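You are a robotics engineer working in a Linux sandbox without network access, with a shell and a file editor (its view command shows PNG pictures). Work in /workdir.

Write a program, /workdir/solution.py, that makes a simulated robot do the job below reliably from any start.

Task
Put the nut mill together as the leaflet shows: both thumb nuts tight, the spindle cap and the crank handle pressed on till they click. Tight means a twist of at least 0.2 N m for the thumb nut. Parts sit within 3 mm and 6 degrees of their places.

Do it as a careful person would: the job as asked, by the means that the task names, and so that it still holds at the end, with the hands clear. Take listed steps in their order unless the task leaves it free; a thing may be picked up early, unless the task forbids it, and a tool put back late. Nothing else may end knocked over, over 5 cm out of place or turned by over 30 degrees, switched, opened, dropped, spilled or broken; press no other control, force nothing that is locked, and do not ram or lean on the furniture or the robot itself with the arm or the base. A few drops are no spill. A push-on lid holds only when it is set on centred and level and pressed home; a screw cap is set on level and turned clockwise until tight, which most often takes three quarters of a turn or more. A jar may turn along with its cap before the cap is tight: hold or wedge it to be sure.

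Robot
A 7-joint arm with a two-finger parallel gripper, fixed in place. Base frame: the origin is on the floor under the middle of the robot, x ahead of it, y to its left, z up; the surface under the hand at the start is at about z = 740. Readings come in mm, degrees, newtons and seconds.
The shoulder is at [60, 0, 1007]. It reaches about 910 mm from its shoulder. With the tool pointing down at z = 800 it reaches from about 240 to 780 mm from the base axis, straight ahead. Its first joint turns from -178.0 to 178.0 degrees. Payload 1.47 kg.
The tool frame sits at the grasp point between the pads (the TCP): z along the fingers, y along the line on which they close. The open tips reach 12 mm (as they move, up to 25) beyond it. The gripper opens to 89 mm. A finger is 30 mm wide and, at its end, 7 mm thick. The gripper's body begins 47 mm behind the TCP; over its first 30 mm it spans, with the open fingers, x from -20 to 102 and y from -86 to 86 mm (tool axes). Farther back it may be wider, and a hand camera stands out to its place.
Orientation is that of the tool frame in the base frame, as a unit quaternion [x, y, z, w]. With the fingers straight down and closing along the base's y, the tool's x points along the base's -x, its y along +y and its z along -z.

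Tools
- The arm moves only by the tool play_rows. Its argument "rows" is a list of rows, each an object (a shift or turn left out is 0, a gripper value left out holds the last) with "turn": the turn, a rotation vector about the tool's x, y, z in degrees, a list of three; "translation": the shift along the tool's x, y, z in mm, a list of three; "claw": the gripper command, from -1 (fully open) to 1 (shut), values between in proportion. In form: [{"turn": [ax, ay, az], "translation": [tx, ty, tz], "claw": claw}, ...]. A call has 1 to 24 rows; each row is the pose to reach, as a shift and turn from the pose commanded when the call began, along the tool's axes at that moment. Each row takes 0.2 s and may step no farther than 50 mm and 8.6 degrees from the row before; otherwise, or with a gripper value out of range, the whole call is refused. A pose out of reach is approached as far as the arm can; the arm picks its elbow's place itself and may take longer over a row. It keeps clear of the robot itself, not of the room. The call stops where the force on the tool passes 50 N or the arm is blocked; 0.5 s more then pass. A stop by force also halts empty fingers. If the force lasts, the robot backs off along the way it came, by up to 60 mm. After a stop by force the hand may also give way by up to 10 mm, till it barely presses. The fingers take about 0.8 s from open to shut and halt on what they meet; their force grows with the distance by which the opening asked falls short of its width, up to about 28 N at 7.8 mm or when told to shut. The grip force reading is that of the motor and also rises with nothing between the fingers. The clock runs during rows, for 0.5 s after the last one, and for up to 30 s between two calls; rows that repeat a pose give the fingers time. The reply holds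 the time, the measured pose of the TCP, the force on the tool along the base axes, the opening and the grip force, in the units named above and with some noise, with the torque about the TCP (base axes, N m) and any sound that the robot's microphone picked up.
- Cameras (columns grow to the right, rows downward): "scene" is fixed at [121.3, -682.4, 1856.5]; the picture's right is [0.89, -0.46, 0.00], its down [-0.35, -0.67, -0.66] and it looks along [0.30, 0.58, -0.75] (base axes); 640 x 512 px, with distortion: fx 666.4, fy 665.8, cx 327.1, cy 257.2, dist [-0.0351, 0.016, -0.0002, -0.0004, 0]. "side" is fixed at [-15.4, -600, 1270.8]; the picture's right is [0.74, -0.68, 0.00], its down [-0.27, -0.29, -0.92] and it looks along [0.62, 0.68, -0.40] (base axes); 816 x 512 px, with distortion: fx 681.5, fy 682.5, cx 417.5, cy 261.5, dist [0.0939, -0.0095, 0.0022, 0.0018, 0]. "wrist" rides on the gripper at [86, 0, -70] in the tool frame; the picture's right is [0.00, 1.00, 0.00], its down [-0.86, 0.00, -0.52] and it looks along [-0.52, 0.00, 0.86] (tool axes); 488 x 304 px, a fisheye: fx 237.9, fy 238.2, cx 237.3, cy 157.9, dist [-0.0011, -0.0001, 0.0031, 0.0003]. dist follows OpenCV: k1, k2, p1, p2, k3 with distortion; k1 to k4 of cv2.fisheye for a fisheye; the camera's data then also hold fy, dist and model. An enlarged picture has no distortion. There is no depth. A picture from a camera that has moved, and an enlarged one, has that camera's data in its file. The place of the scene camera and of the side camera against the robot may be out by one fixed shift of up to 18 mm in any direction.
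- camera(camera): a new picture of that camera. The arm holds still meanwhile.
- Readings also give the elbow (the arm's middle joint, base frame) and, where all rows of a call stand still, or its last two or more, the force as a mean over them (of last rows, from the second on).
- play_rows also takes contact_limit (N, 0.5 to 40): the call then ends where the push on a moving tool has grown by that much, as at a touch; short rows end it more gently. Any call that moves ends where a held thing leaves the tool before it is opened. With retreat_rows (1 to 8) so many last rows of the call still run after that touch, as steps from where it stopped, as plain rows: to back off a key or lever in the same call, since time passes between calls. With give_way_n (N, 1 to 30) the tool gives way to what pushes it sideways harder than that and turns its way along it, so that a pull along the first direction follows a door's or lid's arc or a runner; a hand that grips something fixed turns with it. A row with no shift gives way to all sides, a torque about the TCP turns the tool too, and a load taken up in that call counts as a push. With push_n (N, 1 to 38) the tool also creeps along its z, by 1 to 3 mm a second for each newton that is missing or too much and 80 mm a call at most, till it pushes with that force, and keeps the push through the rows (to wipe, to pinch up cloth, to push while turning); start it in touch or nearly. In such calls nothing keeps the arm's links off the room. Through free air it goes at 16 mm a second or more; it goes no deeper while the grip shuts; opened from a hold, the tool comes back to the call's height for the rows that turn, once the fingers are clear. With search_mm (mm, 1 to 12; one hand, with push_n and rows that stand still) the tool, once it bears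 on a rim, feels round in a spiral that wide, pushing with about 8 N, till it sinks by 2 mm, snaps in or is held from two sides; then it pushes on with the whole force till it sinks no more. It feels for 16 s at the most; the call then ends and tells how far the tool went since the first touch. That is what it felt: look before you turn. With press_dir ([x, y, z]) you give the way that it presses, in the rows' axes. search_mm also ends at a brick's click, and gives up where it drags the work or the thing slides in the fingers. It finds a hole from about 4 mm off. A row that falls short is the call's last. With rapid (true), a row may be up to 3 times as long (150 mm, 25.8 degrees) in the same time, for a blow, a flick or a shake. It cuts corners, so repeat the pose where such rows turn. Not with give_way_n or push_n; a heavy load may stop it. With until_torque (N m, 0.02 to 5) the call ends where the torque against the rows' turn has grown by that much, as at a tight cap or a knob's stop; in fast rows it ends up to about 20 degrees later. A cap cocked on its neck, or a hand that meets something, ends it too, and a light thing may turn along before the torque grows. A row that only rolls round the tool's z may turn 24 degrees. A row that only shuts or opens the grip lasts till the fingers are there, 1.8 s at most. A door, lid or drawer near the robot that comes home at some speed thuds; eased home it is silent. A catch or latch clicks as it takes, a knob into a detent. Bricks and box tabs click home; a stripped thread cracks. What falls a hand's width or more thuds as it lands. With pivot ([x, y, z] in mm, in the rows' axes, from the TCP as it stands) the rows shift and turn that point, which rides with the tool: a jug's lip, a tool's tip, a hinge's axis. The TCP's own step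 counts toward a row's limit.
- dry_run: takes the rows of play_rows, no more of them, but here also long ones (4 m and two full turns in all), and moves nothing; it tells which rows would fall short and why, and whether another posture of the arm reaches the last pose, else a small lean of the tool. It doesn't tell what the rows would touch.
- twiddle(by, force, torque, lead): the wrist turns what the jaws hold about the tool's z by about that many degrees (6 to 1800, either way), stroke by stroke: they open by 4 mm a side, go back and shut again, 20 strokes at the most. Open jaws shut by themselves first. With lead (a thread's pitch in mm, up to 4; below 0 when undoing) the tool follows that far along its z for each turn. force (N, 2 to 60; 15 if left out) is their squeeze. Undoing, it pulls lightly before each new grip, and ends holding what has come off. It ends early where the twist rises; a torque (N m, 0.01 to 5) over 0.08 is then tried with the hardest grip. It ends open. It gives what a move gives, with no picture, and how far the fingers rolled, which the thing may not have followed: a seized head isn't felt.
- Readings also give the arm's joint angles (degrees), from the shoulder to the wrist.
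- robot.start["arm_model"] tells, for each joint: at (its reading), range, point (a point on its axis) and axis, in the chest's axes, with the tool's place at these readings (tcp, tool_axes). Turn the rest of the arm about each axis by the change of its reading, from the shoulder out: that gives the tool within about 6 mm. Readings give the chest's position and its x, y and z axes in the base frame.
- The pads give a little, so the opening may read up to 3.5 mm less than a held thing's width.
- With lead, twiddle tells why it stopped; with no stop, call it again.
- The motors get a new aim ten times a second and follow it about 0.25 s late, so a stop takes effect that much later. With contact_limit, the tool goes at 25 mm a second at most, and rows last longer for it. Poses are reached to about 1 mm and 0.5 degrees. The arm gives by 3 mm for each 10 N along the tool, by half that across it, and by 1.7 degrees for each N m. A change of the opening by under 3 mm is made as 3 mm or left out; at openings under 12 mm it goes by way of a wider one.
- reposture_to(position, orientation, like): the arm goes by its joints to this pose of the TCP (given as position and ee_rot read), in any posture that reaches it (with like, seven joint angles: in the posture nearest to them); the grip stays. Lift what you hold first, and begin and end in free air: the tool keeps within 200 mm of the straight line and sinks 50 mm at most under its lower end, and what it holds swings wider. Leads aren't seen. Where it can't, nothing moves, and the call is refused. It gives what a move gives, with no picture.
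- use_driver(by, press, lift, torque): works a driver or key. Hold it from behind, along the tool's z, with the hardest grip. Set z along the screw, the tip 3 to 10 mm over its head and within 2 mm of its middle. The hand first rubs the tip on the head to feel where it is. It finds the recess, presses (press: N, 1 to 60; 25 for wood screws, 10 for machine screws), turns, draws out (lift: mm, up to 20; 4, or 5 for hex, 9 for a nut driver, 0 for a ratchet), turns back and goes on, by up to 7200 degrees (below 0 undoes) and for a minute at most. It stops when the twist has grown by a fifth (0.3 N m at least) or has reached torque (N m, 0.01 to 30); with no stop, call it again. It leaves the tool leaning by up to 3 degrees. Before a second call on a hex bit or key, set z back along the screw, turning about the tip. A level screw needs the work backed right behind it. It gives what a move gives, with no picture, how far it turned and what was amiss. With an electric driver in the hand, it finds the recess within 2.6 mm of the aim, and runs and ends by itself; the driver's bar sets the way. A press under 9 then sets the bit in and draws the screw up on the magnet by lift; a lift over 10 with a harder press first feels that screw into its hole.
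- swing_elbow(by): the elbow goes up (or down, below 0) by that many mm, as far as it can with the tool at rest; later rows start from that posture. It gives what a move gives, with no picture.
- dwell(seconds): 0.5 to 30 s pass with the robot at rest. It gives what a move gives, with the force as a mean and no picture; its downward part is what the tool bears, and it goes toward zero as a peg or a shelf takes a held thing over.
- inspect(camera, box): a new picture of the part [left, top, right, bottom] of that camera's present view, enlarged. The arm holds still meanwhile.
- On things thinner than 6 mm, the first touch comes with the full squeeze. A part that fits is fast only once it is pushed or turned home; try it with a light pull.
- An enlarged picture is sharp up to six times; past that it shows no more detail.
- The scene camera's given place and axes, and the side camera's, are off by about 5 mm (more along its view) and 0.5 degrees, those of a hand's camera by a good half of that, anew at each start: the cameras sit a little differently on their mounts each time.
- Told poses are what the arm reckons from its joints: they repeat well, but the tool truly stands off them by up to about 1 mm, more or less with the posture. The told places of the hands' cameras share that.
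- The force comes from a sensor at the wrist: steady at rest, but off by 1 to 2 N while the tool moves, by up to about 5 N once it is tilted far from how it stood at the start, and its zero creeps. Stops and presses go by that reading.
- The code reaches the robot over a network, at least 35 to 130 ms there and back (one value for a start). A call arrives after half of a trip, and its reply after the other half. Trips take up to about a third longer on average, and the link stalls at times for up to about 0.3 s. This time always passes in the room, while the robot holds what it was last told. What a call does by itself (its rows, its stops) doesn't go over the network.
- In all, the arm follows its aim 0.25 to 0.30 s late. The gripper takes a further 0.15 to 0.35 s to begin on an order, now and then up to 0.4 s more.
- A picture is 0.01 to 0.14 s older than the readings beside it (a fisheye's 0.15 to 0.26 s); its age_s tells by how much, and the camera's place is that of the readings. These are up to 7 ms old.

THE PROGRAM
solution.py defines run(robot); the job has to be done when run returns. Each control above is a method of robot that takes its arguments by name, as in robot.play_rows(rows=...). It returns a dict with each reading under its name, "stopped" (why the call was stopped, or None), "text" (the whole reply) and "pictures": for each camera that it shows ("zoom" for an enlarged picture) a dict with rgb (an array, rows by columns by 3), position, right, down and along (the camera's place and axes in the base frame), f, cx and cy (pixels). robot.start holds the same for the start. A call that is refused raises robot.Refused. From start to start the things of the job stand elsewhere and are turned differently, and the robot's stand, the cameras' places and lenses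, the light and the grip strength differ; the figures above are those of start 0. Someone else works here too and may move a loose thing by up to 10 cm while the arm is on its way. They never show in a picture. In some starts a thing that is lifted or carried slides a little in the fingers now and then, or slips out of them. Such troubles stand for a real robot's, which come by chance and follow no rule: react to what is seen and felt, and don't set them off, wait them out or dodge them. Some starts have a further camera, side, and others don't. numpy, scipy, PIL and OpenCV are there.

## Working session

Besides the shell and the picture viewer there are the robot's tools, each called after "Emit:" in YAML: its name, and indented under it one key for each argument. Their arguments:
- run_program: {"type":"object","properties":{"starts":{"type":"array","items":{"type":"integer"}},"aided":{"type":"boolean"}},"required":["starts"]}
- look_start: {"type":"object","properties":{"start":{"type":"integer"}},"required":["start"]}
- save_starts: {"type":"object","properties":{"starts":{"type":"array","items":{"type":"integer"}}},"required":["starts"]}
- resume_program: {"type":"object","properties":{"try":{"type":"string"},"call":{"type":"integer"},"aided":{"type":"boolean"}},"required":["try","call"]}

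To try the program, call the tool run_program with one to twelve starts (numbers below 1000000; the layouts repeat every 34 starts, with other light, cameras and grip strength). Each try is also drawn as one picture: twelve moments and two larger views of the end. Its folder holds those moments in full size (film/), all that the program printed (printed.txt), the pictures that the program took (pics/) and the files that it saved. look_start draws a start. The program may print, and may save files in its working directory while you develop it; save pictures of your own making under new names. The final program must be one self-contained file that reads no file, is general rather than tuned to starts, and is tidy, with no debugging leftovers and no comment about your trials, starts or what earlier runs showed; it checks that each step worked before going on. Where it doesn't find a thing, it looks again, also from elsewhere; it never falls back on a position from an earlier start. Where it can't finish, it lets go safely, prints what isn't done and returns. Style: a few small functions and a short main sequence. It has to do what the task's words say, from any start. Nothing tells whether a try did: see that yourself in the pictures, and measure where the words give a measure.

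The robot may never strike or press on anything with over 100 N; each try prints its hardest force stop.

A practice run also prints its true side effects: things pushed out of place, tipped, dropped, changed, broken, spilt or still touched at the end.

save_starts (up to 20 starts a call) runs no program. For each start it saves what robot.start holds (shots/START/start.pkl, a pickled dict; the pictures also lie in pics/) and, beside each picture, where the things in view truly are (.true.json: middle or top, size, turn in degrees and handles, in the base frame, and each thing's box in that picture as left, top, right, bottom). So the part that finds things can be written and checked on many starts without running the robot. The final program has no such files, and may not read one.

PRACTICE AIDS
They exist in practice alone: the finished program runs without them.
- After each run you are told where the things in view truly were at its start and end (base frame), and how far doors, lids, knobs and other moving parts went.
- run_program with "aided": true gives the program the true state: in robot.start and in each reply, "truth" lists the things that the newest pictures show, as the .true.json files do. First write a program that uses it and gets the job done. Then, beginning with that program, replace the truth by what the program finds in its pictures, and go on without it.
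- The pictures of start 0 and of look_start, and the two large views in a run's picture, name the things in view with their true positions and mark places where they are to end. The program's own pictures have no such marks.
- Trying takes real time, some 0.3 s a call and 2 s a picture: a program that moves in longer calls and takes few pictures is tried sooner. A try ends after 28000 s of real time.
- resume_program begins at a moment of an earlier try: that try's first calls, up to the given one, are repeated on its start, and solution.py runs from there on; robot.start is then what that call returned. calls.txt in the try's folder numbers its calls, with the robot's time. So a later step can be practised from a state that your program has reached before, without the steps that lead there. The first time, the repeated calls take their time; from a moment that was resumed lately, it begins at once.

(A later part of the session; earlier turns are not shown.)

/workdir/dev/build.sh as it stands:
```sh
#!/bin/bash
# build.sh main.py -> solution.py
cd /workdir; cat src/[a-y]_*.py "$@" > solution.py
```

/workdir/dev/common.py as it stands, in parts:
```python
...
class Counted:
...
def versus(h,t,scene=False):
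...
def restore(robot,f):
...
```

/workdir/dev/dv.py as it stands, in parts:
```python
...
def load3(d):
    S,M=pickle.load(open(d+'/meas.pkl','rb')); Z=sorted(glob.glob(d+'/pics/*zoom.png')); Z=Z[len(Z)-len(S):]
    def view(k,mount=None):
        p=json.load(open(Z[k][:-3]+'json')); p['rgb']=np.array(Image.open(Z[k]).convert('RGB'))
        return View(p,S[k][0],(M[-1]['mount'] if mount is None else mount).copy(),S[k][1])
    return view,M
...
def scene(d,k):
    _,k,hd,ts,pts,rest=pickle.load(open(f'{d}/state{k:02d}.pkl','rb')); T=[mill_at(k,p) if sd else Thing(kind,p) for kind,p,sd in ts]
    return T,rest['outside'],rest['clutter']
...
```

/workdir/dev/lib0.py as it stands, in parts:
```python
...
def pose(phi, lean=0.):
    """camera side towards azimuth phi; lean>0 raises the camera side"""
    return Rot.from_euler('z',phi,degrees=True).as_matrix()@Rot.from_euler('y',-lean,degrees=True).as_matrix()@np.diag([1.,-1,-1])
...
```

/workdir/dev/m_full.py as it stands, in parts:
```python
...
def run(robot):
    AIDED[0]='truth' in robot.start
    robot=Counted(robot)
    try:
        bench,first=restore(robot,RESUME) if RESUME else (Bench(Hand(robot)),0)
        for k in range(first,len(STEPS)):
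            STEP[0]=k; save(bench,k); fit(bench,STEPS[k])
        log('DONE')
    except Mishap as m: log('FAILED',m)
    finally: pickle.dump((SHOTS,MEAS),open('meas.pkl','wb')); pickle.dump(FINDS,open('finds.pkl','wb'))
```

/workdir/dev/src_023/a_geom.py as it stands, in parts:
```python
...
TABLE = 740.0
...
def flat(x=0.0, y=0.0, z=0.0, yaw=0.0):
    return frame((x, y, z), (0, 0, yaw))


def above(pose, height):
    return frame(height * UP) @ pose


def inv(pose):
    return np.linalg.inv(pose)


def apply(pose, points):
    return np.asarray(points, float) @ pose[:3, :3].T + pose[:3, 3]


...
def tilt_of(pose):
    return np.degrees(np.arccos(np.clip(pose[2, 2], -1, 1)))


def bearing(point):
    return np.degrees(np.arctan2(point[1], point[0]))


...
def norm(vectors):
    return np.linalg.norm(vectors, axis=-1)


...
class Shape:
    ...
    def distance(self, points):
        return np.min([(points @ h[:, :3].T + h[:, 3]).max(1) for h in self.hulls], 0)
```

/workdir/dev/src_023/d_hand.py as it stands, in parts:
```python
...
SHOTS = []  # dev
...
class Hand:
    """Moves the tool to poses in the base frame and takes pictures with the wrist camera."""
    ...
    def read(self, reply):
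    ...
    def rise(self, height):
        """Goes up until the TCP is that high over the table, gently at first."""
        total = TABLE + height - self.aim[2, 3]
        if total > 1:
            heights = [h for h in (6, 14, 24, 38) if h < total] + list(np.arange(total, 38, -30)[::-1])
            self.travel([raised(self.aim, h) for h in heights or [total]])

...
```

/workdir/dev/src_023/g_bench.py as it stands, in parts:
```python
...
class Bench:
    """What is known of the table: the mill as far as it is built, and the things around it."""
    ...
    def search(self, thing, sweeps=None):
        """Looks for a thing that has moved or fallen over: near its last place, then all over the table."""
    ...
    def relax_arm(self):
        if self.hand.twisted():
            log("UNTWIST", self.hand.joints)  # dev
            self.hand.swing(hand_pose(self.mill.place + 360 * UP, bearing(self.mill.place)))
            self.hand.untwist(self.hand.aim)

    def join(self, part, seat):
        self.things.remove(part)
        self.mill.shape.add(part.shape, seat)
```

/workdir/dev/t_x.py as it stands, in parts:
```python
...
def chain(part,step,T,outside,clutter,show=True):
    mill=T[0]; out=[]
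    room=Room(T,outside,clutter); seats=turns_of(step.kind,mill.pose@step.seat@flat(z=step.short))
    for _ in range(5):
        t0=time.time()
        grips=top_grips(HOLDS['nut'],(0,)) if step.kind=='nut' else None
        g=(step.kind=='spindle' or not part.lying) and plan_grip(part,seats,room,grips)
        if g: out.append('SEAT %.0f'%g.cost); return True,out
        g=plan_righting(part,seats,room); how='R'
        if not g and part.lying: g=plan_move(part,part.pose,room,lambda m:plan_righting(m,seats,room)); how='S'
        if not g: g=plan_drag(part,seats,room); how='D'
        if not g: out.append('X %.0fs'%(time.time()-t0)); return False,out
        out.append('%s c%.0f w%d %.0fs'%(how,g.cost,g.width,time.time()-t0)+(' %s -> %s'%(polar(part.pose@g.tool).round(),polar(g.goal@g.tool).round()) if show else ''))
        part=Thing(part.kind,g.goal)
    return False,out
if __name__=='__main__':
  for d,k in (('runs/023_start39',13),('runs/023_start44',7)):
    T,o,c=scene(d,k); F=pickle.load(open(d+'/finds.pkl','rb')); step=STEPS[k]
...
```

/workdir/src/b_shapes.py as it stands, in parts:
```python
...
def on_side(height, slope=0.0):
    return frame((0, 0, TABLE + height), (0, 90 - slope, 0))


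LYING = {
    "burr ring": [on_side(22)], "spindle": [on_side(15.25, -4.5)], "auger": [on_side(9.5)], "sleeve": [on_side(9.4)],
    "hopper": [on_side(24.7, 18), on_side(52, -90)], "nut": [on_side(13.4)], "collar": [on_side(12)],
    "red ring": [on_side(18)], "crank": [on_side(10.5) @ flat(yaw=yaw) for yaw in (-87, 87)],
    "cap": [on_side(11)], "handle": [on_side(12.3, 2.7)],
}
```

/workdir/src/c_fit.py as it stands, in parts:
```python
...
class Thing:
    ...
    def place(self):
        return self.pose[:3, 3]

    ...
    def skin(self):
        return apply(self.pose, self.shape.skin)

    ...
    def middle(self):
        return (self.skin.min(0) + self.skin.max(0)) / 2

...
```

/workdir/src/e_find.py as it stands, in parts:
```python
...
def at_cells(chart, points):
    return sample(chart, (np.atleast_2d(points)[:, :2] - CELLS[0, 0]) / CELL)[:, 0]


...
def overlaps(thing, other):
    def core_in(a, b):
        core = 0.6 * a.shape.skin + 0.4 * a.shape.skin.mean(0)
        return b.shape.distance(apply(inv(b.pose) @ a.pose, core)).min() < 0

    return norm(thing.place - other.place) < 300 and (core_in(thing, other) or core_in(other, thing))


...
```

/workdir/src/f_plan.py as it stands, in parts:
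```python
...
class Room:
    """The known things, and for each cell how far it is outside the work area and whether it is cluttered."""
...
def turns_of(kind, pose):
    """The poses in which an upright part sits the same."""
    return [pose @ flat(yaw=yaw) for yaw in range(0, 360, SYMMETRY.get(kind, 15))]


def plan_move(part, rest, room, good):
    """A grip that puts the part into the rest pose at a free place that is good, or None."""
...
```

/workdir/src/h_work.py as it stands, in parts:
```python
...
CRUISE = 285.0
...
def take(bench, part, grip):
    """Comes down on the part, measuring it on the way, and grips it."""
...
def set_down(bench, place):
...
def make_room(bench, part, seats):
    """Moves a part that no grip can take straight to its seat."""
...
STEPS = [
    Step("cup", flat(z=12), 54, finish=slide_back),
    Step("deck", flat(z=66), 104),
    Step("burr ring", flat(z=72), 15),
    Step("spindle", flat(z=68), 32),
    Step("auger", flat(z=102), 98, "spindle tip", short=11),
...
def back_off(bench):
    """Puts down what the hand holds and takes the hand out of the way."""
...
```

```bash
cd /workdir; python3 - <<'E'
import re
s=open('dev/t_x.py').read()
s=s.replace("        part=Thing(part.kind,g.goal)\n","""        part=Thing(part.kind,g.goal)
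        if part.kind in('hopper','handle') and 45<tilt_of(part.pose)<135:
            m=part.middle; part=Thing(part.kind,flat(yaw=bearing(part.pose[:3,2]))@LYING[part.kind][0]); part.pose=flat(*(m-part.middle)[:2])@part.pose
""")
open('dev/t_chain.py','w').write(s)
E
cat > dev/t_lie.py <<'E'
from t_chain import *
import collections
rng=np.random.default_rng(int(sys.argv[1])); R=collections.defaultdict(list)
for n in map(int,sys.argv[2:]):
    out=[]
    for k,s in enumerate(STEPS):
        if s.kind not in LYING or not glob.glob(f'runs/023_start{n}/state{k:02d}.pkl'): continue
        T,outside,clutter=scene(f'runs/023_start{n}',k)
        part=next(t for t in T if t.kind==s.kind); T.remove(part)
        rests=LYING[s.kind]+([on_side(18,-90)] if s.kind=='cap' else [])
        for rest in rests:
            while True:
                p=Thing(s.kind,flat(yaw=rng.uniform(0,360))@rest); c=part.place[:2]+(T[0].place-part.place)[:2]*rng.uniform(0,1)*(rng.random()<.5)
                p.pose=flat(*(c+rng.normal(0,45,2)-p.middle[:2]))@p.pose
                if min(t.shape.distance(apply(inv(t.pose),p.skin)).min() for t in T)>0 and at_cells(outside,p.middle)[0]<25 and not any(overlaps(p,t) for t in T): break
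            ok,o=chain(p,s,T,outside,clutter,False)
            near=min(T,key=lambda t:t.shape.distance(apply(inv(t.pose),p.skin)).min())
            key=s.kind+('^' if tilt_of(rest)>135 else '')
            R[key].append(str(len(o)) if ok else 'X')
            if not ok:
                print(n,key,o,near.kind,round(near.shape.distance(apply(inv(near.pose),p.skin)).min()),p.middle.round(),flush=True)
                pickle.dump((n,k,p.pose),open(f'/tmp/fail_{n}_{k}_{rests.index(rest) if len(rests)==1 else int(tilt_of(rest)>135)}.pkl','wb'))
print({k:''.join(sorted(v)) for k,v in R.items()})
E
python3 dev/t_chain.py; (time python3 dev/t_lie.py 1 34 35 36 37 38 39) > /tmp/l1 2>&1 & python3 dev/t_lie.py 2 40 41 42 43 44 45 > /tmp/l2 2>&1; wait; cat /tmp/l1 /tmp/l2
```

```text
crank [ 519.49 -131.89  750.5 ] 89.99999999999999
S c4 w7 7s [-14. 546. 767. -80.  -2.] -> [ -27.  497.  767. -127.   -2.]
R c13 w8 1s [-21. 495. 768. -43.  55.] -> [ 20. 425. 774. 100. -35.]
SEAT 8
hopper [661.  -20.5 766. ] 180.0
R c7 w52 3s [ -2. 665. 794. -59. -35.] -> [ 26. 641. 785. -26.  55.]
R c9 w76 1s [ 24. 682. 786. -24. -17.] -> [ 25. 651. 788. -25.  55.]
SEAT 7
Still running in the background as job /tmp/bash_jobs.1000/bb495262e489 (pid 7646).
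```

```bash
cat /tmp/l1 /tmp/l2
```

```text
34 spindle ['X 1s'] cap 8 [708.  55. 755.]
34 cap^ ['R c13 w22 3s', 'X 11s'] base 9 [602.  87. 749.]
35 cap^ ['R c10 w22 3s', 'X 5s'] handle 22 [601. -12. 749.]
36 sleeve ['X 1s'] bridge 2 [757.  83. 749.]
36 cap^ ['R c10 w22 4s', 'X 9s'] base 64 [458. 239. 749.]
37 cap^ ['R c10 w22 4s', 'X 9s'] handle 49 [391.  70. 749.]
38 cap^ ['R c10 w22 3s', 'X 11s'] handle 22 [ 590. -122.  749.]
39 nut ['X 0s'] base 3 [613.  -4. 753.]
{'burr ring': '222233', 'spindle': '11222X', 'auger': '233333', 'sleeve': '22333333333X', 'hopper': '222223', 'hopper^': '333333', 'nut': '22233333333X', 'collar': '222223', 'red ring': '222333', 'crank': '222333333333', 'cap': '33333', 'cap^': 'XXXXX', 'handle': '23333'}

real	9m48.370s
user	9m17.282s
sys	0m12.908s
41 cap^ ['R c10 w22 2s', 'X 10s'] handle 31 [423.   9. 749.]
42 cap^ ['R c10 w22 2s', 'X 6s'] handle 22 [ 793. -106.  749.]
43 burr ring ['X 1s'] handle 6 [576. 266. 762.]
43 nut ['X 1s'] base 3 [493. 152. 753.]
43 cap^ ['R c12 w22 3s', 'X 10s'] handle 82 [391.  59. 749.]
45 sleeve ['X 1s'] leaflet 6 [804.  68. 749.]
45 nut ['X 0s'] base 23 [474. 169. 753.]
45 collar ['X 0s'] cap 1 [522. -31. 752.]
45 cap^ ['R c14 w22 4s', 'X 10s'] base 12 [553.  76. 749.]
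{'burr ring': '22333X', 'spindle': '112222', 'auger': '223333', 'sleeve': '23333333333X', 'hopper': '222222', 'hopper^': '333333', 'nut': '22333333XX', 'collar': '2223X', 'red ring': '33333', 'crank': '2233333333', 'cap': '23333', 'cap^': '4XXXX', 'handle': '22333'}
```

```bash
cd /workdir; sed -i "s/if part.kind in('hopper','handle') and 45/if part.kind in('hopper','handle','cap') and 45/" dev/t_chain.py
cat > dev/m_lay.py <<'E'
RESUME=None
BASES={0: (516, 129), 1: (438, 68), 2: (596, 113), 3: (530, 110), 4: (530, 60), 5: (533, 9), 6: (593, 10), 7: (574, 91), 8: (564, -27), 9: (577, 153), 10: (527, 128), 11: (574, 161), 12: (564, 126), 13: (520, 136), 14: (598, 68), 15: (610, 61), 16: (527, -4)}
PLAN={1:['crank','cap^'],4:['cap^','hopper^'],6:['crank','hopper^'],9:['crank','cap^'],7:['nut','sleeve','crank'],10:['handle','hopper^']}
class Fallen(Thing):
    lying=True
def put(bench,part,rest,rng):
    room=bench.room(part)
    g=plan_move(Fallen(part.kind,part.pose),rest,room,lambda m:rng.random()<0.15)
    if not g: return False
    take(bench,part,g); set_down(bench,g.goal); bench.hand.rise(CRUISE)
    log('LAY',part.kind,part.middle,tilt_of(part.pose),versus(bench.hand,part,True))
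    bench.search(part); log('FOUND',part.kind,tilt_of(part.pose),part.middle,versus(bench.hand,part,True))
    return True
def run(robot):
    AIDED[0]='truth' in robot.start
    robot=Counted(robot)
    try:
        bench,first=restore(robot,RESUME) if RESUME else (Bench(Hand(robot)),0)
        rng=np.random.default_rng(int(bench.mill.place[0])); hand=bench.hand
        KINDS=PLAN[min(PLAN,key=lambda n:norm(bench.mill.place[:2]-BASES[n]))]
        for name in KINDS:
            kind=name.strip('^'); part=bench.part(kind)
            try:
                bench.relax_arm()
                rest=LYING[kind][rng.integers(2)] if kind=='crank' else on_side(part.shape.skin[:,0].max())
                if not put(bench,part,rest,rng): log('NOLAY',kind); continue
                bench.relax_arm()
                if '^' in name and not put(bench,part,on_side(part.shape.top,-90),rng): log('NOHEAD',kind)
                step=next(s for s in STEPS if s.kind==kind)
                for _ in range(5):
                    bench.relax_arm()
                    if part.lying:
                        make_room(bench,part,turns_of(kind,bench.mill.pose@step.seat@flat(z=step.short)))
                        log('MOVED',kind,tilt_of(part.pose),part.middle,versus(hand,part,True))
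                log('STOOD',kind,(inv(bench.mill.pose)@part.pose)[:3,3],versus(hand,part,True))
            except Mishap as m:
                log('MISHAP',m,versus(hand,part,True)); back_off(bench)
        log('DONE')
    except Mishap as m: log('FAILED',m,versus(hand,part,True))
    finally: pickle.dump((SHOTS,MEAS),open('meas.pkl','wb')); pickle.dump(FINDS,open('finds.pkl','wb'))
E
cat > dev/t_x.py <<'E'
from t_chain import *
class Fallen(Thing):
    lying=True
rng=np.random.default_rng(0)
for n in (35,38):
  T,o,c=scene(f'runs/023_start{n}',0)
  for kind in ('crank','cap','hopper','nut','sleeve','handle'):
    part=next(t for t in T if t.kind==kind); room=Room([t for t in T if t is not part],o,c)
    rest=LYING[kind][rng.integers(2)] if kind=='crank' else on_side(part.shape.skin[:,0].max())
    g=plan_move(Fallen(kind,part.pose),rest,room,lambda m:rng.random()<0.15); print(n,kind,g and (g.cost,g.width))
    if g and kind in('cap','hopper'):
        p=Thing(kind,flat(*g.goal[:2,3],0,bearing(g.goal[:3,2]))@LYING[kind][0])
        g=plan_move(p,on_side(p.shape.top,-90),room,lambda m:rng.random()<0.15); print('   head',g and (g.cost,g.width))
        if g: print(chain(Thing(kind,g.goal),next(s for s in STEPS if s.kind==kind),room.things,o,c))
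E
python3 dev/t_x.py
```

```text
35 crank (np.float64(14.842486224493676), 8)
35 cap (np.float64(14.725791983444314), 22)
   head (np.float64(18.46248275275355), 22)
(True, ['R c12 w22 2s [  8. 631. 771. -98. -35.] -> [ 16. 603. 762. 104.  55.]', 'S c5 w22 3s [ 18. 598. 769. 102.   5.] -> [ 19. 599. 769. -79.   5.]', 'R c13 w22 1s [ 17. 603. 768. 103.  55.] -> [ 17. 603. 763. -77. -35.]', 'SEAT 2'])
35 hopper (np.float64(10.279084622747039), 76)
   head None
35 nut (np.float64(14.906799730005758), 27)
35 sleeve (np.float64(11.05336413445891), 19)
35 handle (np.float64(9.198516869968175), 27)
38 crank None
38 cap (np.float64(15.969772273435657), 22)
   head None
38 hopper (np.float64(18.235900354345276), 76)
   head None
38 nut (np.float64(15.154588065248872), 27)
38 sleeve (np.float64(14.346415138671215), 19)
38 handle (np.float64(8.87598639684338), 27)
```

```bash
cd /workdir; python3 - <<'E'
s=open('dev/m_lay.py').read()
s=s.replace("not put(bench,part,on_side(part.shape.top,-90),rng)","not put(bench,part,heady(part),rng)")
s=s.replace("def run(robot):","""def heady(part):
    t=Thing(part.kind,on_side(0,-70 if part.kind=='hopper' else -78)); return above(t.pose,TABLE-t.skin[:,2].min())
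def run(robot):""")
s=s.replace("rng.random()<0.15)\n","rng.random()<0.15) or plan_move(Fallen(part.kind,part.pose),rest,room,bool)\n")
open('dev/m_lay.py','w').write(s)
E
bash dev/build.sh dev/common.py dev/m_lay.py
```

```text
(no output)
```

Emit:
run_program:
  starts: [69,72,74,77,75,78]
  aided: true

```text
start 69: the program ran to its end; ended at 512 s after 302 calls; force stops 0; side effects: none; picture: runs/024_start69/film.png
truly, at the start (base frame, mm): nut mill base middle [438.0, 68.0, 825.0], turned 108.0 degrees; meal cup middle [648.0, 265.0, 764.0], turned -82.0 degrees; mill deck middle [785.0, 252.0, 750.0], turned -83.0 degrees; burr ring middle [619.0, -122.0, 754.0], turned 4.0 degrees; burr spindle middle [819.0, 133.0, 813.0], turned -87.0 degrees; feed auger middle [501.0, -212.0, 756.0], turned -140.0 degrees; copper hopper middle [751.0, -184.0, 766.0], turned -86.0 degrees; spacer sleeve middle [826.0, 29.0, 777.0], turned -99.0 degrees; spacer sleeve middle [751.0, -116.0, 777.0], turned -84.0 degrees; mill bridge middle [738.0, 19.0, 744.0], turned 93.0 degrees; blue thrust collar middle [684.0, -87.0, 746.0], turned -73.0 degrees; red setting ring middle [592.0, -197.0, 745.0], turned -143.0 degrees; mill crank middle [494.0, -79.0, 756.0], turned -61.0 degrees; thumb nut middle [513.0, 230.0, 747.0], turned 50.0 degrees; thumb nut middle [563.0, 79.0, 747.0], turned -73.0 degrees; spindle cap middle [565.0, -17.0, 749.0], turned 170.0 degrees
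truly, at the end (base frame, mm): nut mill base middle [438.0, 68.0, 825.0], turned 108.0 degrees; meal cup middle [648.0, 265.0, 764.0], turned -82.0 degrees; mill deck middle [785.0, 252.0, 750.0], turned -83.0 degrees; burr ring middle [619.0, -122.0, 754.0], turned 4.0 degrees; burr spindle middle [819.0, 133.0, 813.0], turned -87.0 degrees; feed auger middle [501.0, -212.0, 756.0], turned -140.0 degrees; copper hopper middle [751.0, -184.0, 766.0], turned -86.0 degrees; spacer sleeve middle [826.0, 29.0, 777.0], turned -99.0 degrees; spacer sleeve middle [751.0, -116.0, 777.0], turned -84.0 degrees; mill bridge middle [738.0, 19.0, 744.0], turned 93.0 degrees; blue thrust collar middle [684.0, -87.0, 746.0], turned -73.0 degrees; red setting ring middle [592.0, -197.0, 745.0], turned -143.0 degrees; mill crank middle [488.0, -126.0, 749.0], turned 91.0 degrees; thumb nut middle [513.0, 230.0, 747.0], turned 50.0 degrees; thumb nut middle [563.0, 79.0, 747.0], turned -73.0 degrees; spindle cap middle [532.0, 169.0, 749.0], turned -171.0 degrees
DONE

start 72: the program ran to its end; ended at 615 s after 364 calls; force stops 0; side effects: none; picture: runs/024_start72/film.png
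truly, at the start (base frame, mm): nut mill base middle [530.0, 60.0, 825.0], turned -90.0 degrees; meal cup middle [345.0, 183.0, 764.0], turned -33.0 degrees; mill deck middle [664.0, 256.0, 750.0], turned -100.0 degrees; burr ring middle [374.0, -23.0, 754.0], turned 45.0 degrees; burr spindle middle [715.0, 89.0, 813.0], turned -90.0 degrees; feed auger middle [677.0, -121.0, 756.0], turned 55.0 degrees; copper hopper middle [731.0, -224.0, 766.0], turned -127.0 degrees; spacer sleeve middle [692.0, -33.0, 777.0], turned -78.0 degrees; spacer sleeve middle [736.0, -121.0, 777.0], turned -71.0 degrees; mill bridge middle [651.0, 73.0, 744.0], turned -93.0 degrees; blue thrust collar middle [449.0, -212.0, 746.0], turned 92.0 degrees; red setting ring middle [291.0, -185.0, 745.0], turned -60.0 degrees; mill crank middle [614.0, -178.0, 756.0], turned -1.0 degrees; thumb nut middle [500.0, 250.0, 747.0], turned -51.0 degrees; thumb nut middle [565.0, -46.0, 747.0], turned 149.0 degrees; spindle cap middle [491.0, -243.0, 749.0], turned -22.0 degrees
truly, at the end (base frame, mm): nut mill base middle [530.0, 60.0, 825.0], turned -90.0 degrees; meal cup middle [345.0, 183.0, 764.0], turned -33.0 degrees; mill deck middle [664.0, 256.0, 750.0], turned -100.0 degrees; burr ring middle [374.0, -23.0, 754.0], turned 45.0 degrees; burr spindle middle [715.0, 89.0, 813.0], turned -90.0 degrees; feed auger middle [677.0, -121.0, 756.0], turned 55.0 degrees; copper hopper middle [385.0, -108.0, 773.0], turned -24.0 degrees; spacer sleeve middle [692.0, -33.0, 777.0], turned -78.0 degrees; spacer sleeve middle [736.0, -121.0, 777.0], turned -71.0 degrees; mill bridge middle [651.0, 73.0, 744.0], turned -93.0 degrees; blue thrust collar middle [449.0, -212.0, 746.0], turned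 92.0 degrees; red setting ring middle [291.0, -185.0, 745.0], turned -60.0 degrees; mill crank middle [614.0, -178.0, 756.0], turned -1.0 degrees; thumb nut middle [500.0, 250.0, 747.0], turned -51.0 degrees; thumb nut middle [565.0, -46.0, 747.0], turned 149.0 degrees; spindle cap middle [539.0, 190.0, 749.0], turned 46.0 degrees
DONE

start 74: the program ran to its end; ended at 241 s after 128 calls; force stops 0; side effects: none; picture: runs/024_start74/film.png
truly, at the start (base frame, mm): nut mill base middle [593.0, 10.0, 825.0], turned -97.0 degrees; meal cup middle [575.0, 258.0, 764.0], turned -91.0 degrees; mill deck middle [738.0, 246.0, 750.0], turned -98.0 degrees; burr ring middle [700.0, -121.0, 754.0], turned 103.0 degrees; burr spindle middle [668.0, 135.0, 813.0], turned -127.0 degrees; feed auger middle [619.0, -107.0, 756.0], turned -162.0 degrees; copper hopper middle [784.0, -219.0, 766.0], turned -150.0 degrees; spacer sleeve middle [779.0, -6.0, 777.0], turned -72.0 degrees; spacer sleeve middle [696.0, -34.0, 777.0], turned -73.0 degrees; mill bridge middle [758.0, 98.0, 744.0], turned -71.0 degrees; blue thrust collar middle [461.0, 149.0, 746.0], turned -179.0 degrees; red setting ring middle [491.0, -207.0, 745.0], turned -174.0 degrees; mill crank middle [470.0, 5.0, 756.0], turned -57.0 degrees; thumb nut middle [390.0, 110.0, 747.0], turned 11.0 degrees; thumb nut middle [571.0, 125.0, 747.0], turned 152.0 degrees; spindle cap middle [587.0, -190.0, 749.0], turned -35.0 degrees
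truly, at the end (base frame, mm): nut mill base middle [593.0, 10.0, 825.0], turned -97.0 degrees; meal cup middle [575.0, 258.0, 764.0], turned -91.0 degrees; mill deck middle [738.0, 246.0, 750.0], turned -98.0 degrees; burr ring middle [700.0, -121.0, 754.0], turned 103.0 degrees; burr spindle middle [668.0, 135.0, 813.0], turned -127.0 degrees; feed auger middle [619.0, -107.0, 756.0], turned -162.0 degrees; copper hopper middle [495.0, -113.0, 766.0], turned -106.0 degrees; spacer sleeve middle [779.0, -6.0, 777.0], turned -72.0 degrees; spacer sleeve middle [696.0, -34.0, 777.0], turned -73.0 degrees; mill bridge middle [758.0, 98.0, 744.0], turned -71.0 degrees; blue thrust collar middle [461.0, 149.0, 746.0], turned -179.0 degrees; red setting ring middle [491.0, -207.0, 745.0], turned -174.0 degrees; mill crank middle [470.0, 5.0, 756.0], turned -57.0 degrees; thumb nut middle [390.0, 110.0, 747.0], turned 11.0 degrees; thumb nut middle [571.0, 125.0, 747.0], turned 152.0 degrees; spindle cap middle [587.0, -190.0, 749.0], turned -35.0 degrees
DONE

start 77: the program ran to its end; ended at 417 s after 239 calls; force stops 0; side effects: none; picture: runs/024_start77/film.png
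truly, at the start (base frame, mm): nut mill base middle [577.0, 153.0, 825.0], turned -89.0 degrees; meal cup middle [575.0, 365.0, 764.0], turned -85.0 degrees; mill deck middle [723.0, 357.0, 750.0], turned -93.0 degrees; burr ring middle [541.0, 270.0, 754.0], turned -109.0 degrees; burr spindle middle [764.0, 222.0, 813.0], turned -94.0 degrees; feed auger middle [458.0, 57.0, 756.0], turned -109.0 degrees; copper hopper middle [578.0, -32.0, 766.0], turned 116.0 degrees; spacer sleeve middle [778.0, 121.0, 777.0], turned -74.0 degrees; spacer sleeve middle [690.0, -50.0, 777.0], turned -57.0 degrees; mill bridge middle [725.0, 99.0, 744.0], turned -84.0 degrees; blue thrust collar middle [665.0, 45.0, 746.0], turned 60.0 degrees; red setting ring middle [673.0, -130.0, 745.0], turned -37.0 degrees; mill crank middle [439.0, 129.0, 756.0], turned -31.0 degrees; thumb nut middle [477.0, 297.0, 747.0], turned -60.0 degrees; thumb nut middle [695.0, 207.0, 747.0], turned 37.0 degrees; spindle cap middle [385.0, 60.0, 749.0], turned -19.0 degrees
truly, at the end (base frame, mm): nut mill base middle [577.0, 153.0, 825.0], turned -89.0 degrees; meal cup middle [575.0, 365.0, 764.0], turned -85.0 degrees; mill deck middle [723.0, 357.0, 750.0], turned -93.0 degrees; burr ring middle [541.0, 270.0, 754.0], turned -109.0 degrees; burr spindle middle [764.0, 222.0, 813.0], turned -94.0 degrees; feed auger middle [458.0, 57.0, 756.0], turned -109.0 degrees; copper hopper middle [578.0, -32.0, 766.0], turned 116.0 degrees; spacer sleeve middle [778.0, 121.0, 777.0], turned -74.0 degrees; spacer sleeve middle [690.0, -50.0, 777.0], turned -57.0 degrees; mill bridge middle [725.0, 99.0, 744.0], turned -84.0 degrees; blue thrust collar middle [665.0, 45.0, 746.0], turned 60.0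 degrees; red setting ring middle [673.0, -130.0, 745.0], turned -37.0 degrees; mill crank middle [448.0, 181.0, 756.0], turned -120.0 degrees; thumb nut middle [477.0, 297.0, 747.0], turned -60.0 degrees; thumb nut middle [695.0, 207.0, 747.0], turned 37.0 degrees; spindle cap middle [500.0, 12.0, 749.0], turned -70.0 degrees
DONE

start 75: the program ran to its end; ended at 300 s after 178 calls; force stops 0; side effects: none; picture: runs/024_start75/film.png
truly, at the start (base frame, mm): nut mill base middle [574.0, 91.0, 825.0], turned -86.0 degrees; meal cup middle [544.0, 309.0, 764.0], turned -83.0 degrees; mill deck middle [712.0, 298.0, 750.0], turned 3.0 degrees; burr ring middle [411.0, 70.0, 754.0], turned -34.0 degrees; burr spindle middle [775.0, 130.0, 813.0], turned -83.0 degrees; feed auger middle [546.0, -126.0, 756.0], turned -168.0 degrees; copper hopper middle [756.0, -149.0, 766.0], turned -76.0 degrees; spacer sleeve middle [766.0, 69.0, 777.0], turned -77.0 degrees; spacer sleeve middle [741.0, -36.0, 777.0], turned -119.0 degrees; mill bridge middle [693.0, 125.0, 744.0], turned -91.0 degrees; blue thrust collar middle [452.0, -31.0, 746.0], turned -114.0 degrees; red setting ring middle [668.0, -186.0, 745.0], turned 114.0 degrees; mill crank middle [567.0, -63.0, 756.0], turned 160.0 degrees; thumb nut middle [399.0, 244.0, 747.0], turned 81.0 degrees; thumb nut middle [558.0, 219.0, 747.0], turned 171.0 degrees; spindle cap middle [464.0, -80.0, 749.0], turned 164.0 degrees
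truly, at the end (base frame, mm): nut mill base middle [574.0, 91.0, 825.0], turned -86.0 degrees; meal cup middle [544.0, 309.0, 764.0], turned -83.0 degrees; mill deck middle [712.0, 298.0, 750.0], turned 3.0 degrees; burr ring middle [411.0, 70.0, 754.0], turned -34.0 degrees; burr spindle middle [775.0, 130.0, 813.0], turned -83.0 degrees; feed auger middle [546.0, -126.0, 756.0], turned -168.0 degrees; copper hopper middle [756.0, -149.0, 766.0], turned -76.0 degrees; spacer sleeve middle [766.0, 69.0, 777.0], turned -77.0 degrees; spacer sleeve middle [471.0, 71.0, 749.0], turned 150.0 degrees; mill bridge middle [693.0, 125.0, 744.0], turned -91.0 degrees; blue thrust collar middle [452.0, -31.0, 746.0], turned -114.0 degrees; red setting ring middle [668.0, -186.0, 745.0], turned 114.0 degrees; mill crank middle [567.0, -63.0, 756.0], turned 160.0 degrees; thumb nut middle [399.0, 244.0, 747.0], turned 81.0 degrees; thumb nut middle [669.0, -48.0, 747.0], turned 79.0 degrees; spindle cap middle [464.0, -80.0, 749.0], turned 164.0 degrees
DONE

start 78: the program ran to its end; ended at 234 s after 141 calls; force stops 0; side effects: none; picture: runs/024_start78/film.png
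truly, at the start (base frame, mm): nut mill base middle [527.0, 128.0, 825.0], turned -94.0 degrees; meal cup middle [376.0, 256.0, 764.0], turned 145.0 degrees; mill deck middle [626.0, 290.0, 750.0], turned -84.0 degrees; burr ring middle [376.0, -56.0, 754.0], turned 106.0 degrees; burr spindle middle [711.0, 176.0, 813.0], turned -79.0 degrees; feed auger middle [544.0, 31.0, 756.0], turned -8.0 degrees; copper hopper middle [661.0, -119.0, 766.0], turned -100.0 degrees; spacer sleeve middle [702.0, 46.0, 777.0], turned -77.0 degrees; spacer sleeve middle [714.0, -17.0, 777.0], turned -111.0 degrees; mill bridge middle [390.0, 93.0, 744.0], turned 64.0 degrees; blue thrust collar middle [746.0, -202.0, 746.0], turned -143.0 degrees; red setting ring middle [542.0, -54.0, 745.0], turned 49.0 degrees; mill crank middle [580.0, -140.0, 756.0], turned 81.0 degrees; thumb nut middle [630.0, 181.0, 747.0], turned -110.0 degrees; thumb nut middle [719.0, 102.0, 747.0], turned 167.0 degrees; spindle cap middle [362.0, -156.0, 749.0], turned 5.0 degrees
truly, at the end (base frame, mm): nut mill base middle [527.0, 128.0, 825.0], turned -94.0 degrees; meal cup middle [376.0, 256.0, 764.0], turned 145.0 degrees; mill deck middle [626.0, 290.0, 750.0], turned -84.0 degrees; burr ring middle [376.0, -56.0, 754.0], turned 106.0 degrees; burr spindle middle [711.0, 176.0, 813.0], turned -79.0 degrees; feed auger middle [544.0, 31.0, 756.0], turned -8.0 degrees; copper hopper middle [661.0, -119.0, 766.0], turned -100.0 degrees; spacer sleeve middle [702.0, 46.0, 777.0], turned -77.0 degrees; spacer sleeve middle [714.0, -17.0, 777.0], turned -111.0 degrees; mill bridge middle [390.0, 93.0, 744.0], turned 64.0 degrees; blue thrust collar middle [746.0, -202.0, 746.0], turned -143.0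 degrees; red setting ring middle [542.0, -54.0, 745.0], turned 49.0 degrees; mill crank middle [580.0, -140.0, 756.0], turned 81.0 degrees; thumb nut middle [630.0, 181.0, 747.0], turned -110.0 degrees; thumb nut middle [719.0, 102.0, 747.0], turned 167.0 degrees; spindle cap middle [362.0, -156.0, 749.0], turned 5.0 degrees
DONE
```

```bash
cd /workdir; for n in 69 72 74 77 75 78; do echo "== $n"; grep -E "LAY|FOUND|MOVED|STOOD|MISHAP|NOHEAD|regrip|find (crank|hopper|cap|sleeve|handle|None).*\| .* [-0-9]+( |$)" runs/024_start$n/log.txt | grep -v "^\[[0-4][0-9]\] find" | cut -c1-210; done
```

```text
== 69
[85] LAY crank [ 488.  -124.   750.5] 90.00 TRUE [-231.3   22.    -4. ] tilt 90 yaw -17.0
[98] find crank | 0.40 0.00 [ 491. -118.] 178 | 0.36 0.00 [ 490. -114.] 180 | 0.34 0.00 [ 499. -109.] 173 | 0.32 0.00 [ 516. -108.] -7
[102] find crank | 0.42 0.00 [ 489. -118.] 180 | 0.37 0.00 [ 490. -116.] 179 | 0.35 0.00 [ 502. -128.] 172 | 0.35 0.00 [ 502. -128.] 172
[103] FOUND crank 90.00 [ 488.99 -117.54  750.5 ] TRUE [-231.3   22.    -4. ] tilt 90 yaw -17.0
[105] regrip crank 3.22 [-13.35 515.92 766.99 -76.65  -2.  ] [-13.05 537.97 766.99 -16.95  -2.  ]
[110] MISHAP the crank has moved TRUE [-231.3   22.    -4. ] tilt 90 yaw -17.0
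[136] LAY cap [592.   -44.11 751.  ] 90.00 TRUE [-134.6 -103.5    0. ] tilt 180 yaw -141.0
[149] find cap | 0.82 0.00 [580. -27.] up | 0.62 0.09 [739. 410.] 71 | 0.61 0.13 [738. 411.] 78 | 0.61 0.11 [741. 404.] -127
[153] find cap | 0.86 0.00 [580. -28.] -90 | 0.59 0.00 [583. -23.] 168 | 0.58 0.00 [584. -23.] 167 | 0.51 0.00 [584. -20.] 167
[154] FOUND cap 180.00 [579.5 -27.5 748.7] TRUE [-134.6 -103.5    0. ] tilt 180 yaw -141.0
[177] LAY cap [568.   192.   750.07] 168.00 TRUE [  79.3 -160.4    0. ] tilt 180 yaw -21.0
[190] find cap | 0.82 0.00 [567. 193.] up | 0.54 0.00 [ 506. -189.] 80 | 0.53 0.00 [ 507. -188.] 71 | 0.52 0.00 [ 507. -185.] 175
[194] find cap | 0.86 0.00 [566. 194.] -90 | 0.50 0.00 [565. 200.] -13 | 0.47 0.00 [570. 194.] 173 | 0.41 0.00 [569. 194.] -165
[195] FOUND cap 180.00 [566.5 193.5 748.7] TRUE [  79.3 -160.4    0. ] tilt 180 yaw -21.0
[195] regrip cap 11.08 [ 17.82 600.89 770.76 -77.82 -35.  ] [ 16.82 603.72 762.13 103.18  55.  ]
[231] find cap | 0.68 0.00 [572. 192.] up | 0.60 0.00 [573. 191.] 120 | 0.52 0.00 [ 506. -185.] 175 | 0.52 0.00 [572. 192.] -60
[235] find cap | 0.63 0.00 [573. 191.] 120 | 0.57 0.00 [572. 192.] up | 0.38 0.00 [571. 194.] -57 | 0.38 0.00 [575. 196.] -151
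[236] MOVED cap 90.00 [573. 191. 751.] TRUE [  76.8 -164.8   -4. ] tilt 90 yaw 103.0
[238] regrip cap 4.76 [ 18.31 604.17 769.41 101.69   5.  ] [ 18.69 590.55 769.41 -78.69   5.  ]
[272] find cap | 0.67 0.00 [559. 188.] up | 0.56 0.00 [558. 189.] -58 | 0.46 0.00 [ 507. -185.] -178 | 0.45 0.00 [562. 189.] -158
[276] find cap | 0.59 0.00 [558. 188.] -60 | 0.53 0.00 [558. 188.] up | 0.44 0.00 [562. 189.] -155 | 0.38 0.00 [562. 188.] 170
[277] MOVED cap 90.00 [557.99 188.   751.  ] TRUE [  75.1 -150.6   -3. ] tilt 90 yaw -78.0
[277] regrip cap 13.10 [ 17.08 592.33 768.28 102.92  55.  ] [ 15.81 561.88 763.46 -75.81 -35.  ]
[301] MOVED cap 0.00 [532.  168.  749.3] TRUE [  67.  -120.6    0. ] tilt 0 yaw 81.0
[302] STOOD cap [  67.02 -118.14   -0.  ] TRUE [  67.  -120.6    0. ] tilt 0 yaw 81.0
== 72
[84] LAY cap [544. 188. 751.] 90.00 TRUE [-132.   14.    0.] tilt 90 yaw -176.0
[97] find cap | 0.65 0.00 [544. 192.] up | 0.63 0.00 [ 762. -165.] up | 0.61 0.00 [544. 193.] 0 | 0.48 0.00 [546. 192.] -164
[101] find cap | 0.70 0.00 [544. 192.] -1 | 0.51 0.00 [544. 192.] up | 0.45 0.00 [546. 193.] -164 | 0.41 0.00 [541. 192.] 178
[102] FOUND cap 90.00 [544.44 192.04 751.  ] TRUE [-132.   14.    0.] tilt 90 yaw -176.0
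[127] LAY cap [ 388.   -196.    750.07] 168.00 
[140] find cap | 0.81 0.00 [ 387. -195.] up | 0.54 0.00 [726.  -7.] up | 0.48 0.00 [ 385. -194.] -20 | 0.48 0.00 [ 388. -195.] -40
[144] find cap | 0.90 0.00 [ 387. -194.] -90 | 0.41 0.00 [ 385. -193.] -77 | 0.37 0.00 [ 385. -194.] -17 | 0.36 0.00 [ 385. -192.] -62
[145] FOUND cap 180.00 [ 387.  -194.5  748.7] 
[147] regrip cap 12.86 [-26.04 443.1  770.76  26.04 -35.  ] [ 20.89 555.12 762.13 -50.89  55.  ]
[182] find cap | 0.71 0.00 [535. 189.] up | 0.60 0.00 [534. 190.] -31 | 0.60 0.00 [534. 190.] -31 | 0.44 0.00 [535. 184.] 56
[186] find cap | 0.66 0.00 [534. 190.] -30 | 0.65 0.00 [534. 190.] -30 | 0.54 0.00 [536. 190.] up | 0.41 0.00 [533. 186.] 57
[187] MOVED cap 90.00 [533.79 190.14 751.  ] TRUE [-129.    6.   -4.] tilt 90 yaw -31.0
[187] regrip cap 5.66 [ 19.45 567.79 769.41 130.55   5.  ] [ 19.35 570.63 769.41 -49.35   5.  ]
[221] find cap | 0.77 0.00 [540. 190.] up | 0.40 0.00 [543. 189.] 171 | 0.39 0.00 [544. 191.] -151 | 0.38 0.00 [539. 182.] 27
[225] find cap | 0.83 0.00 [540. 190.] up | 0.44 0.00 [543. 191.] -154 | 0.39 0.00 [543. 184.] -169 | 0.38 0.00 [546. 185.] -154
[226] MOVED cap 0.00 [539.5 189.5 749.3] TRUE [-130.    9.    0.] tilt 0 yaw 136.0
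[227] STOOD cap [-129.49    9.08   -0.  ] TRUE [-130.    9.    0.] tilt 0 yaw 136.0
[248] LAY hopper [ 384.04 -143.97  778.  ] 90.00 TRUE [ 190. -136.  -26.] tilt 72 yaw -107.0
[261] find hopper | 0.70 0.05 [ 388. -133.] -122 | 0.69 0.05 [ 388. -133.] -122 | 0.69 0.05 [ 388. -133.] -122 | 0.31 0.09 [ 384. -131.] -122
[265] find hopper | 0.80 0.00 [ 389. -134.] -122 | 0.80 0.00 [ 389. -134.] -122 | 0.80 0.00 [ 389. -134.] -122 | 0.47 0.00 [ 386. -132.] -122
[266] FOUND hopper 72.00 [ 388.72 -133.84  778.44] TRUE [ 190. -136.  -26.] tilt 72 yaw -107.0
[289] LAY hopper [ 416.   -100.    775.38] 160.00 TRUE [ 164. -122.    0.] tilt 180 yaw -160.0
[302] find hopper | 0.82 0.04 [ 408. -104.] -7 | 0.78 0.09 [ 408. -104.] 0 | 0.77 0.02 [ 408. -102.] -7 | 0.33 0.06 [417. -95.] up
[306] find hopper | 0.86 0.01 [ 408. -104.] 0 | 0.86 0.01 [ 408. -104.] -7 | 0.86 0.01 [ 408. -104.] -7 | 0.22 0.00 [ 398. -101.] 7
[307] FOUND hopper 180.00 [ 408. -104.  766.] TRUE [ 164. -122.    0.] tilt 180 yaw -160.0
[309] regrip hopper 6.61 [-14.81 427.46 793.62 -30.19 -35.  ] [-19.83 392.26 785.44 -40.17  55.  ]
[344] find hopper | 0.81 0.00 [ 381. -156.] -55 | 0.81 0.00 [ 381. -156.] -55 | 0.81 0.00 [ 381. -156.] -55 | 0.77 0.00 [ 380. -156.] -53
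[348] find hopper | 0.77 0.00 [ 380. -155.] -55 | 0.77 0.00 [ 380. -155.] -55 | 0.77 0.00 [ 380. -155.] -55 | 0.76 0.00 [ 380. -155.] -55
[349] MOVED hopper 72.00 [ 380.06 -155.47  778.44] TRUE [ 212. -155.  -26.] tilt 72 yaw 101.0
[351] regrip hopper 3.75 [-23.45 420.97 785.51 -31.55 -17.  ] [-21.55 411.4  788.32  51.55  55.  ]
[362] MISHAP the part has slipped out of the fingers TRUE [ 168. -145.  -24.] tilt 72 yaw 66.0
== 74
[60] NOLAY crank
[81] LAY hopper [ 492.03 -115.96  778.  ] 90.00 TRUE [125.9 -73.2 -26. ] tilt 72 yaw -161.0
[94] find hopper | 0.71 0.00 [ 503. -110.] -149 | 0.71 0.00 [ 503. -110.] -149 | 0.71 0.00 [ 503. -110.] -149 | 0.71 0.00 [ 503. -110.] -149
[98] find hopper | 0.81 0.00 [ 503. -111.] -150 | 0.81 0.00 [ 503. -111.] -150 | 0.81 0.00 [ 503. -111.] -150 | 0.80 0.00 [ 503. -111.] -150
[99] FOUND hopper 72.00 [ 503.03 -110.72  778.44] TRUE [125.9 -73.2 -26. ] tilt 72 yaw -161.0
[101] NOHEAD hopper
[101] regrip hopper 4.32 [ -13.24  503.04  785.51 -136.76  -17.  ] [-13.2  503.97 788.32  43.2   55.  ]
[125] MOVED hopper 0.00 [ 496. -112.  766.] TRUE [134.  -82.3   0. ] tilt 0 yaw -9.0
[128] STOOD hopper [133.94 -82.4   -0.  ] TRUE [134.  -82.3   0. ] tilt 0 yaw -9.0
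== 77
[84] LAY crank [452.  172.  750.5] 90.00 TRUE [   3. -150.   -4.] tilt 90 yaw 150.0
[97] find crank | 0.46 0.00 [451. 173.] 151 | 0.46 0.00 [451. 173.] 151 | 0.44 0.00 [451. 172.] 151 | 0.44 0.00 [451. 172.] 151
[101] find crank | 0.39 0.00 [452. 174.] 151 | 0.39 0.00 [452. 174.] 151 | 0.39 0.00 [452. 174.] 151 | 0.39 0.00 [452. 174.] 151
[102] FOUND crank 90.00 [451.82 174.13 750.5 ] TRUE [   3. -150.   -4.] tilt 90 yaw 150.0
[104] regrip crank 12.92 [ 25.78 493.22 768.35 -54.78  54.89] [ 21.66 445.7  773.88 128.34 -35.  ]
[128] MOVED crank 0.00 [448.  180.  756.5] TRUE [ -58.3 -111.6    0. ] tilt 0 yaw -31.0
[131] STOOD crank [ -58.98 -111.51   -0.  ] TRUE [ -58.3 -111.6    0. ] tilt 0 yaw -31.0
[154] LAY cap [415.99  96.   751.  ] 90.00 TRUE [  51.2 -159.9   -2. ] tilt 90 yaw 29.0
[167] find cap | 0.75 0.00 [417.  98.] up | 0.71 0.00 [416.  98.] 29 | 0.71 0.00 [416.  98.] 29 | 0.71 0.00 [416.  98.] 29
[171] find cap | 0.70 0.00 [416.  97.] 30 | 0.70 0.00 [416.  97.] 30 | 0.69 0.00 [416.  97.] 30 | 0.69 0.00 [416.  97.] 30
[172] FOUND cap 90.00 [415.7  97.5 751. ] TRUE [  51.2 -159.9   -2. ] tilt 90 yaw 29.0
[172] NOHEAD cap
[172] regrip cap 5.71 [ 13.16 425.67 769.41  16.84   5.  ] [   1.44  501.36  769.41 -151.44    5.  ]
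[206] find cap | 0.75 0.00 [499.  12.] up | 0.59 0.00 [501.  13.] -149 | 0.59 0.00 [501.  13.] -149 | 0.54 0.00 [500.  12.] 29
[210] find cap | 0.67 0.00 [501.  13.] -149 | 0.67 0.00 [501.  13.] -149 | 0.58 0.00 [500.  12.] 31 | 0.58 0.00 [500.  12.] 31
[211] MOVED cap 90.00 [500.87  13.   751.  ] TRUE [139.6 -81.4  -2. ] tilt 90 yaw -150.0
[211] regrip cap 13.43 [  0.54 486.96 768.28  30.46  55.  ] [   0.4   485.05  763.46 -150.4   -35.  ]
[235] MOVED cap 0.00 [500.   12.  749.3] TRUE [139.6 -79.4   0. ] tilt 0 yaw 19.0
[239] STOOD cap [139.07 -80.45  -0.  ] TRUE [139.6 -79.4   0. ] tilt 0 yaw 19.0
== 75
[83] LAY nut [668.  -48.  753.4] 90.00 TRUE [144.   81.2  -4. ] tilt 90 yaw 58.0
[101] FOUND nut 90.00 [664.99 -47.02 753.4 ] TRUE [144.   81.2  -4. ] tilt 90 yaw 58.0
[101] regrip nut 12.25 [  -5.32  660.19  770.69 -112.68  -35.  ] [ -5.46 662.36 763.16  65.46  55.  ]
[125] MOVED nut 0.00 [668.   -48.   747.25] TRUE [145.3  85.1   0. ] tilt 0 yaw 165.0
[128] STOOD nut [146.23  82.73  -0.  ] TRUE [145.3  85.1   0. ] tilt 0 yaw 165.0
[151] LAY sleeve [460.   40.  749.4] 90.00 TRUE [  39.9 -118.1   -4. ] tilt 90 yaw -124.0
[164] find sleeve | 0.73 0.00 [459.  43.] -120 | 0.73 0.00 [459.  43.] -120 | 0.67 0.00 [459.  43.] 60 | 0.67 0.00 [459.  43.] 60
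[168] find sleeve | 0.69 0.00 [459.  43.] 60 | 0.69 0.00 [459.  43.] 60 | 0.67 0.00 [459.  43.] -120 | 0.67 0.00 [459.  43.] -120
[169] FOUND sleeve 90.00 [459.   43.  749.4] TRUE [  39.9 -118.1   -4. ] tilt 90 yaw -124.0
[171] regrip sleeve 7.52 [  6.24 466.28 768.05  53.76   5.  ] [-10.45 658.6  768.05  40.45   5.  ]
[176] MISHAP the sleeve has moved TRUE [  12.8 -104.1   -4. ] tilt 90 yaw -124.0
[178] NOLAY crank
== 78
[85] LAY handle [456.  -12.  753.8] 90.00 
[98] find handle | 0.77 0.00 [460. -10.] -60 | 0.77 0.00 [460. -10.] -60 | 0.77 0.00 [460. -10.] -60 | 0.77 0.00 [460. -10.] -60
[102] find handle | 0.84 0.00 [461. -10.] -59 | 0.84 0.00 [461. -10.] -59 | 0.84 0.00 [461. -10.] -59 | 0.84 0.00 [461. -10.] -59
[103] FOUND handle 87.30 [460.5  -10.49 753.83] 
[105] regrip handle 7.68 [ -2.46 466.79 770.87 -56.54 -32.3 ] [ -2.79 469.1  771.96 122.79  55.  ]
[129] MOVED handle 0.00 [460.    -8.   761.75] 
[130] STOOD handle [140.47 -59.2   -0.  ] 
[139] MISHAP the hopper has moved TRUE [237.1 150.9   0. ] tilt 0 yaw -6.0
```

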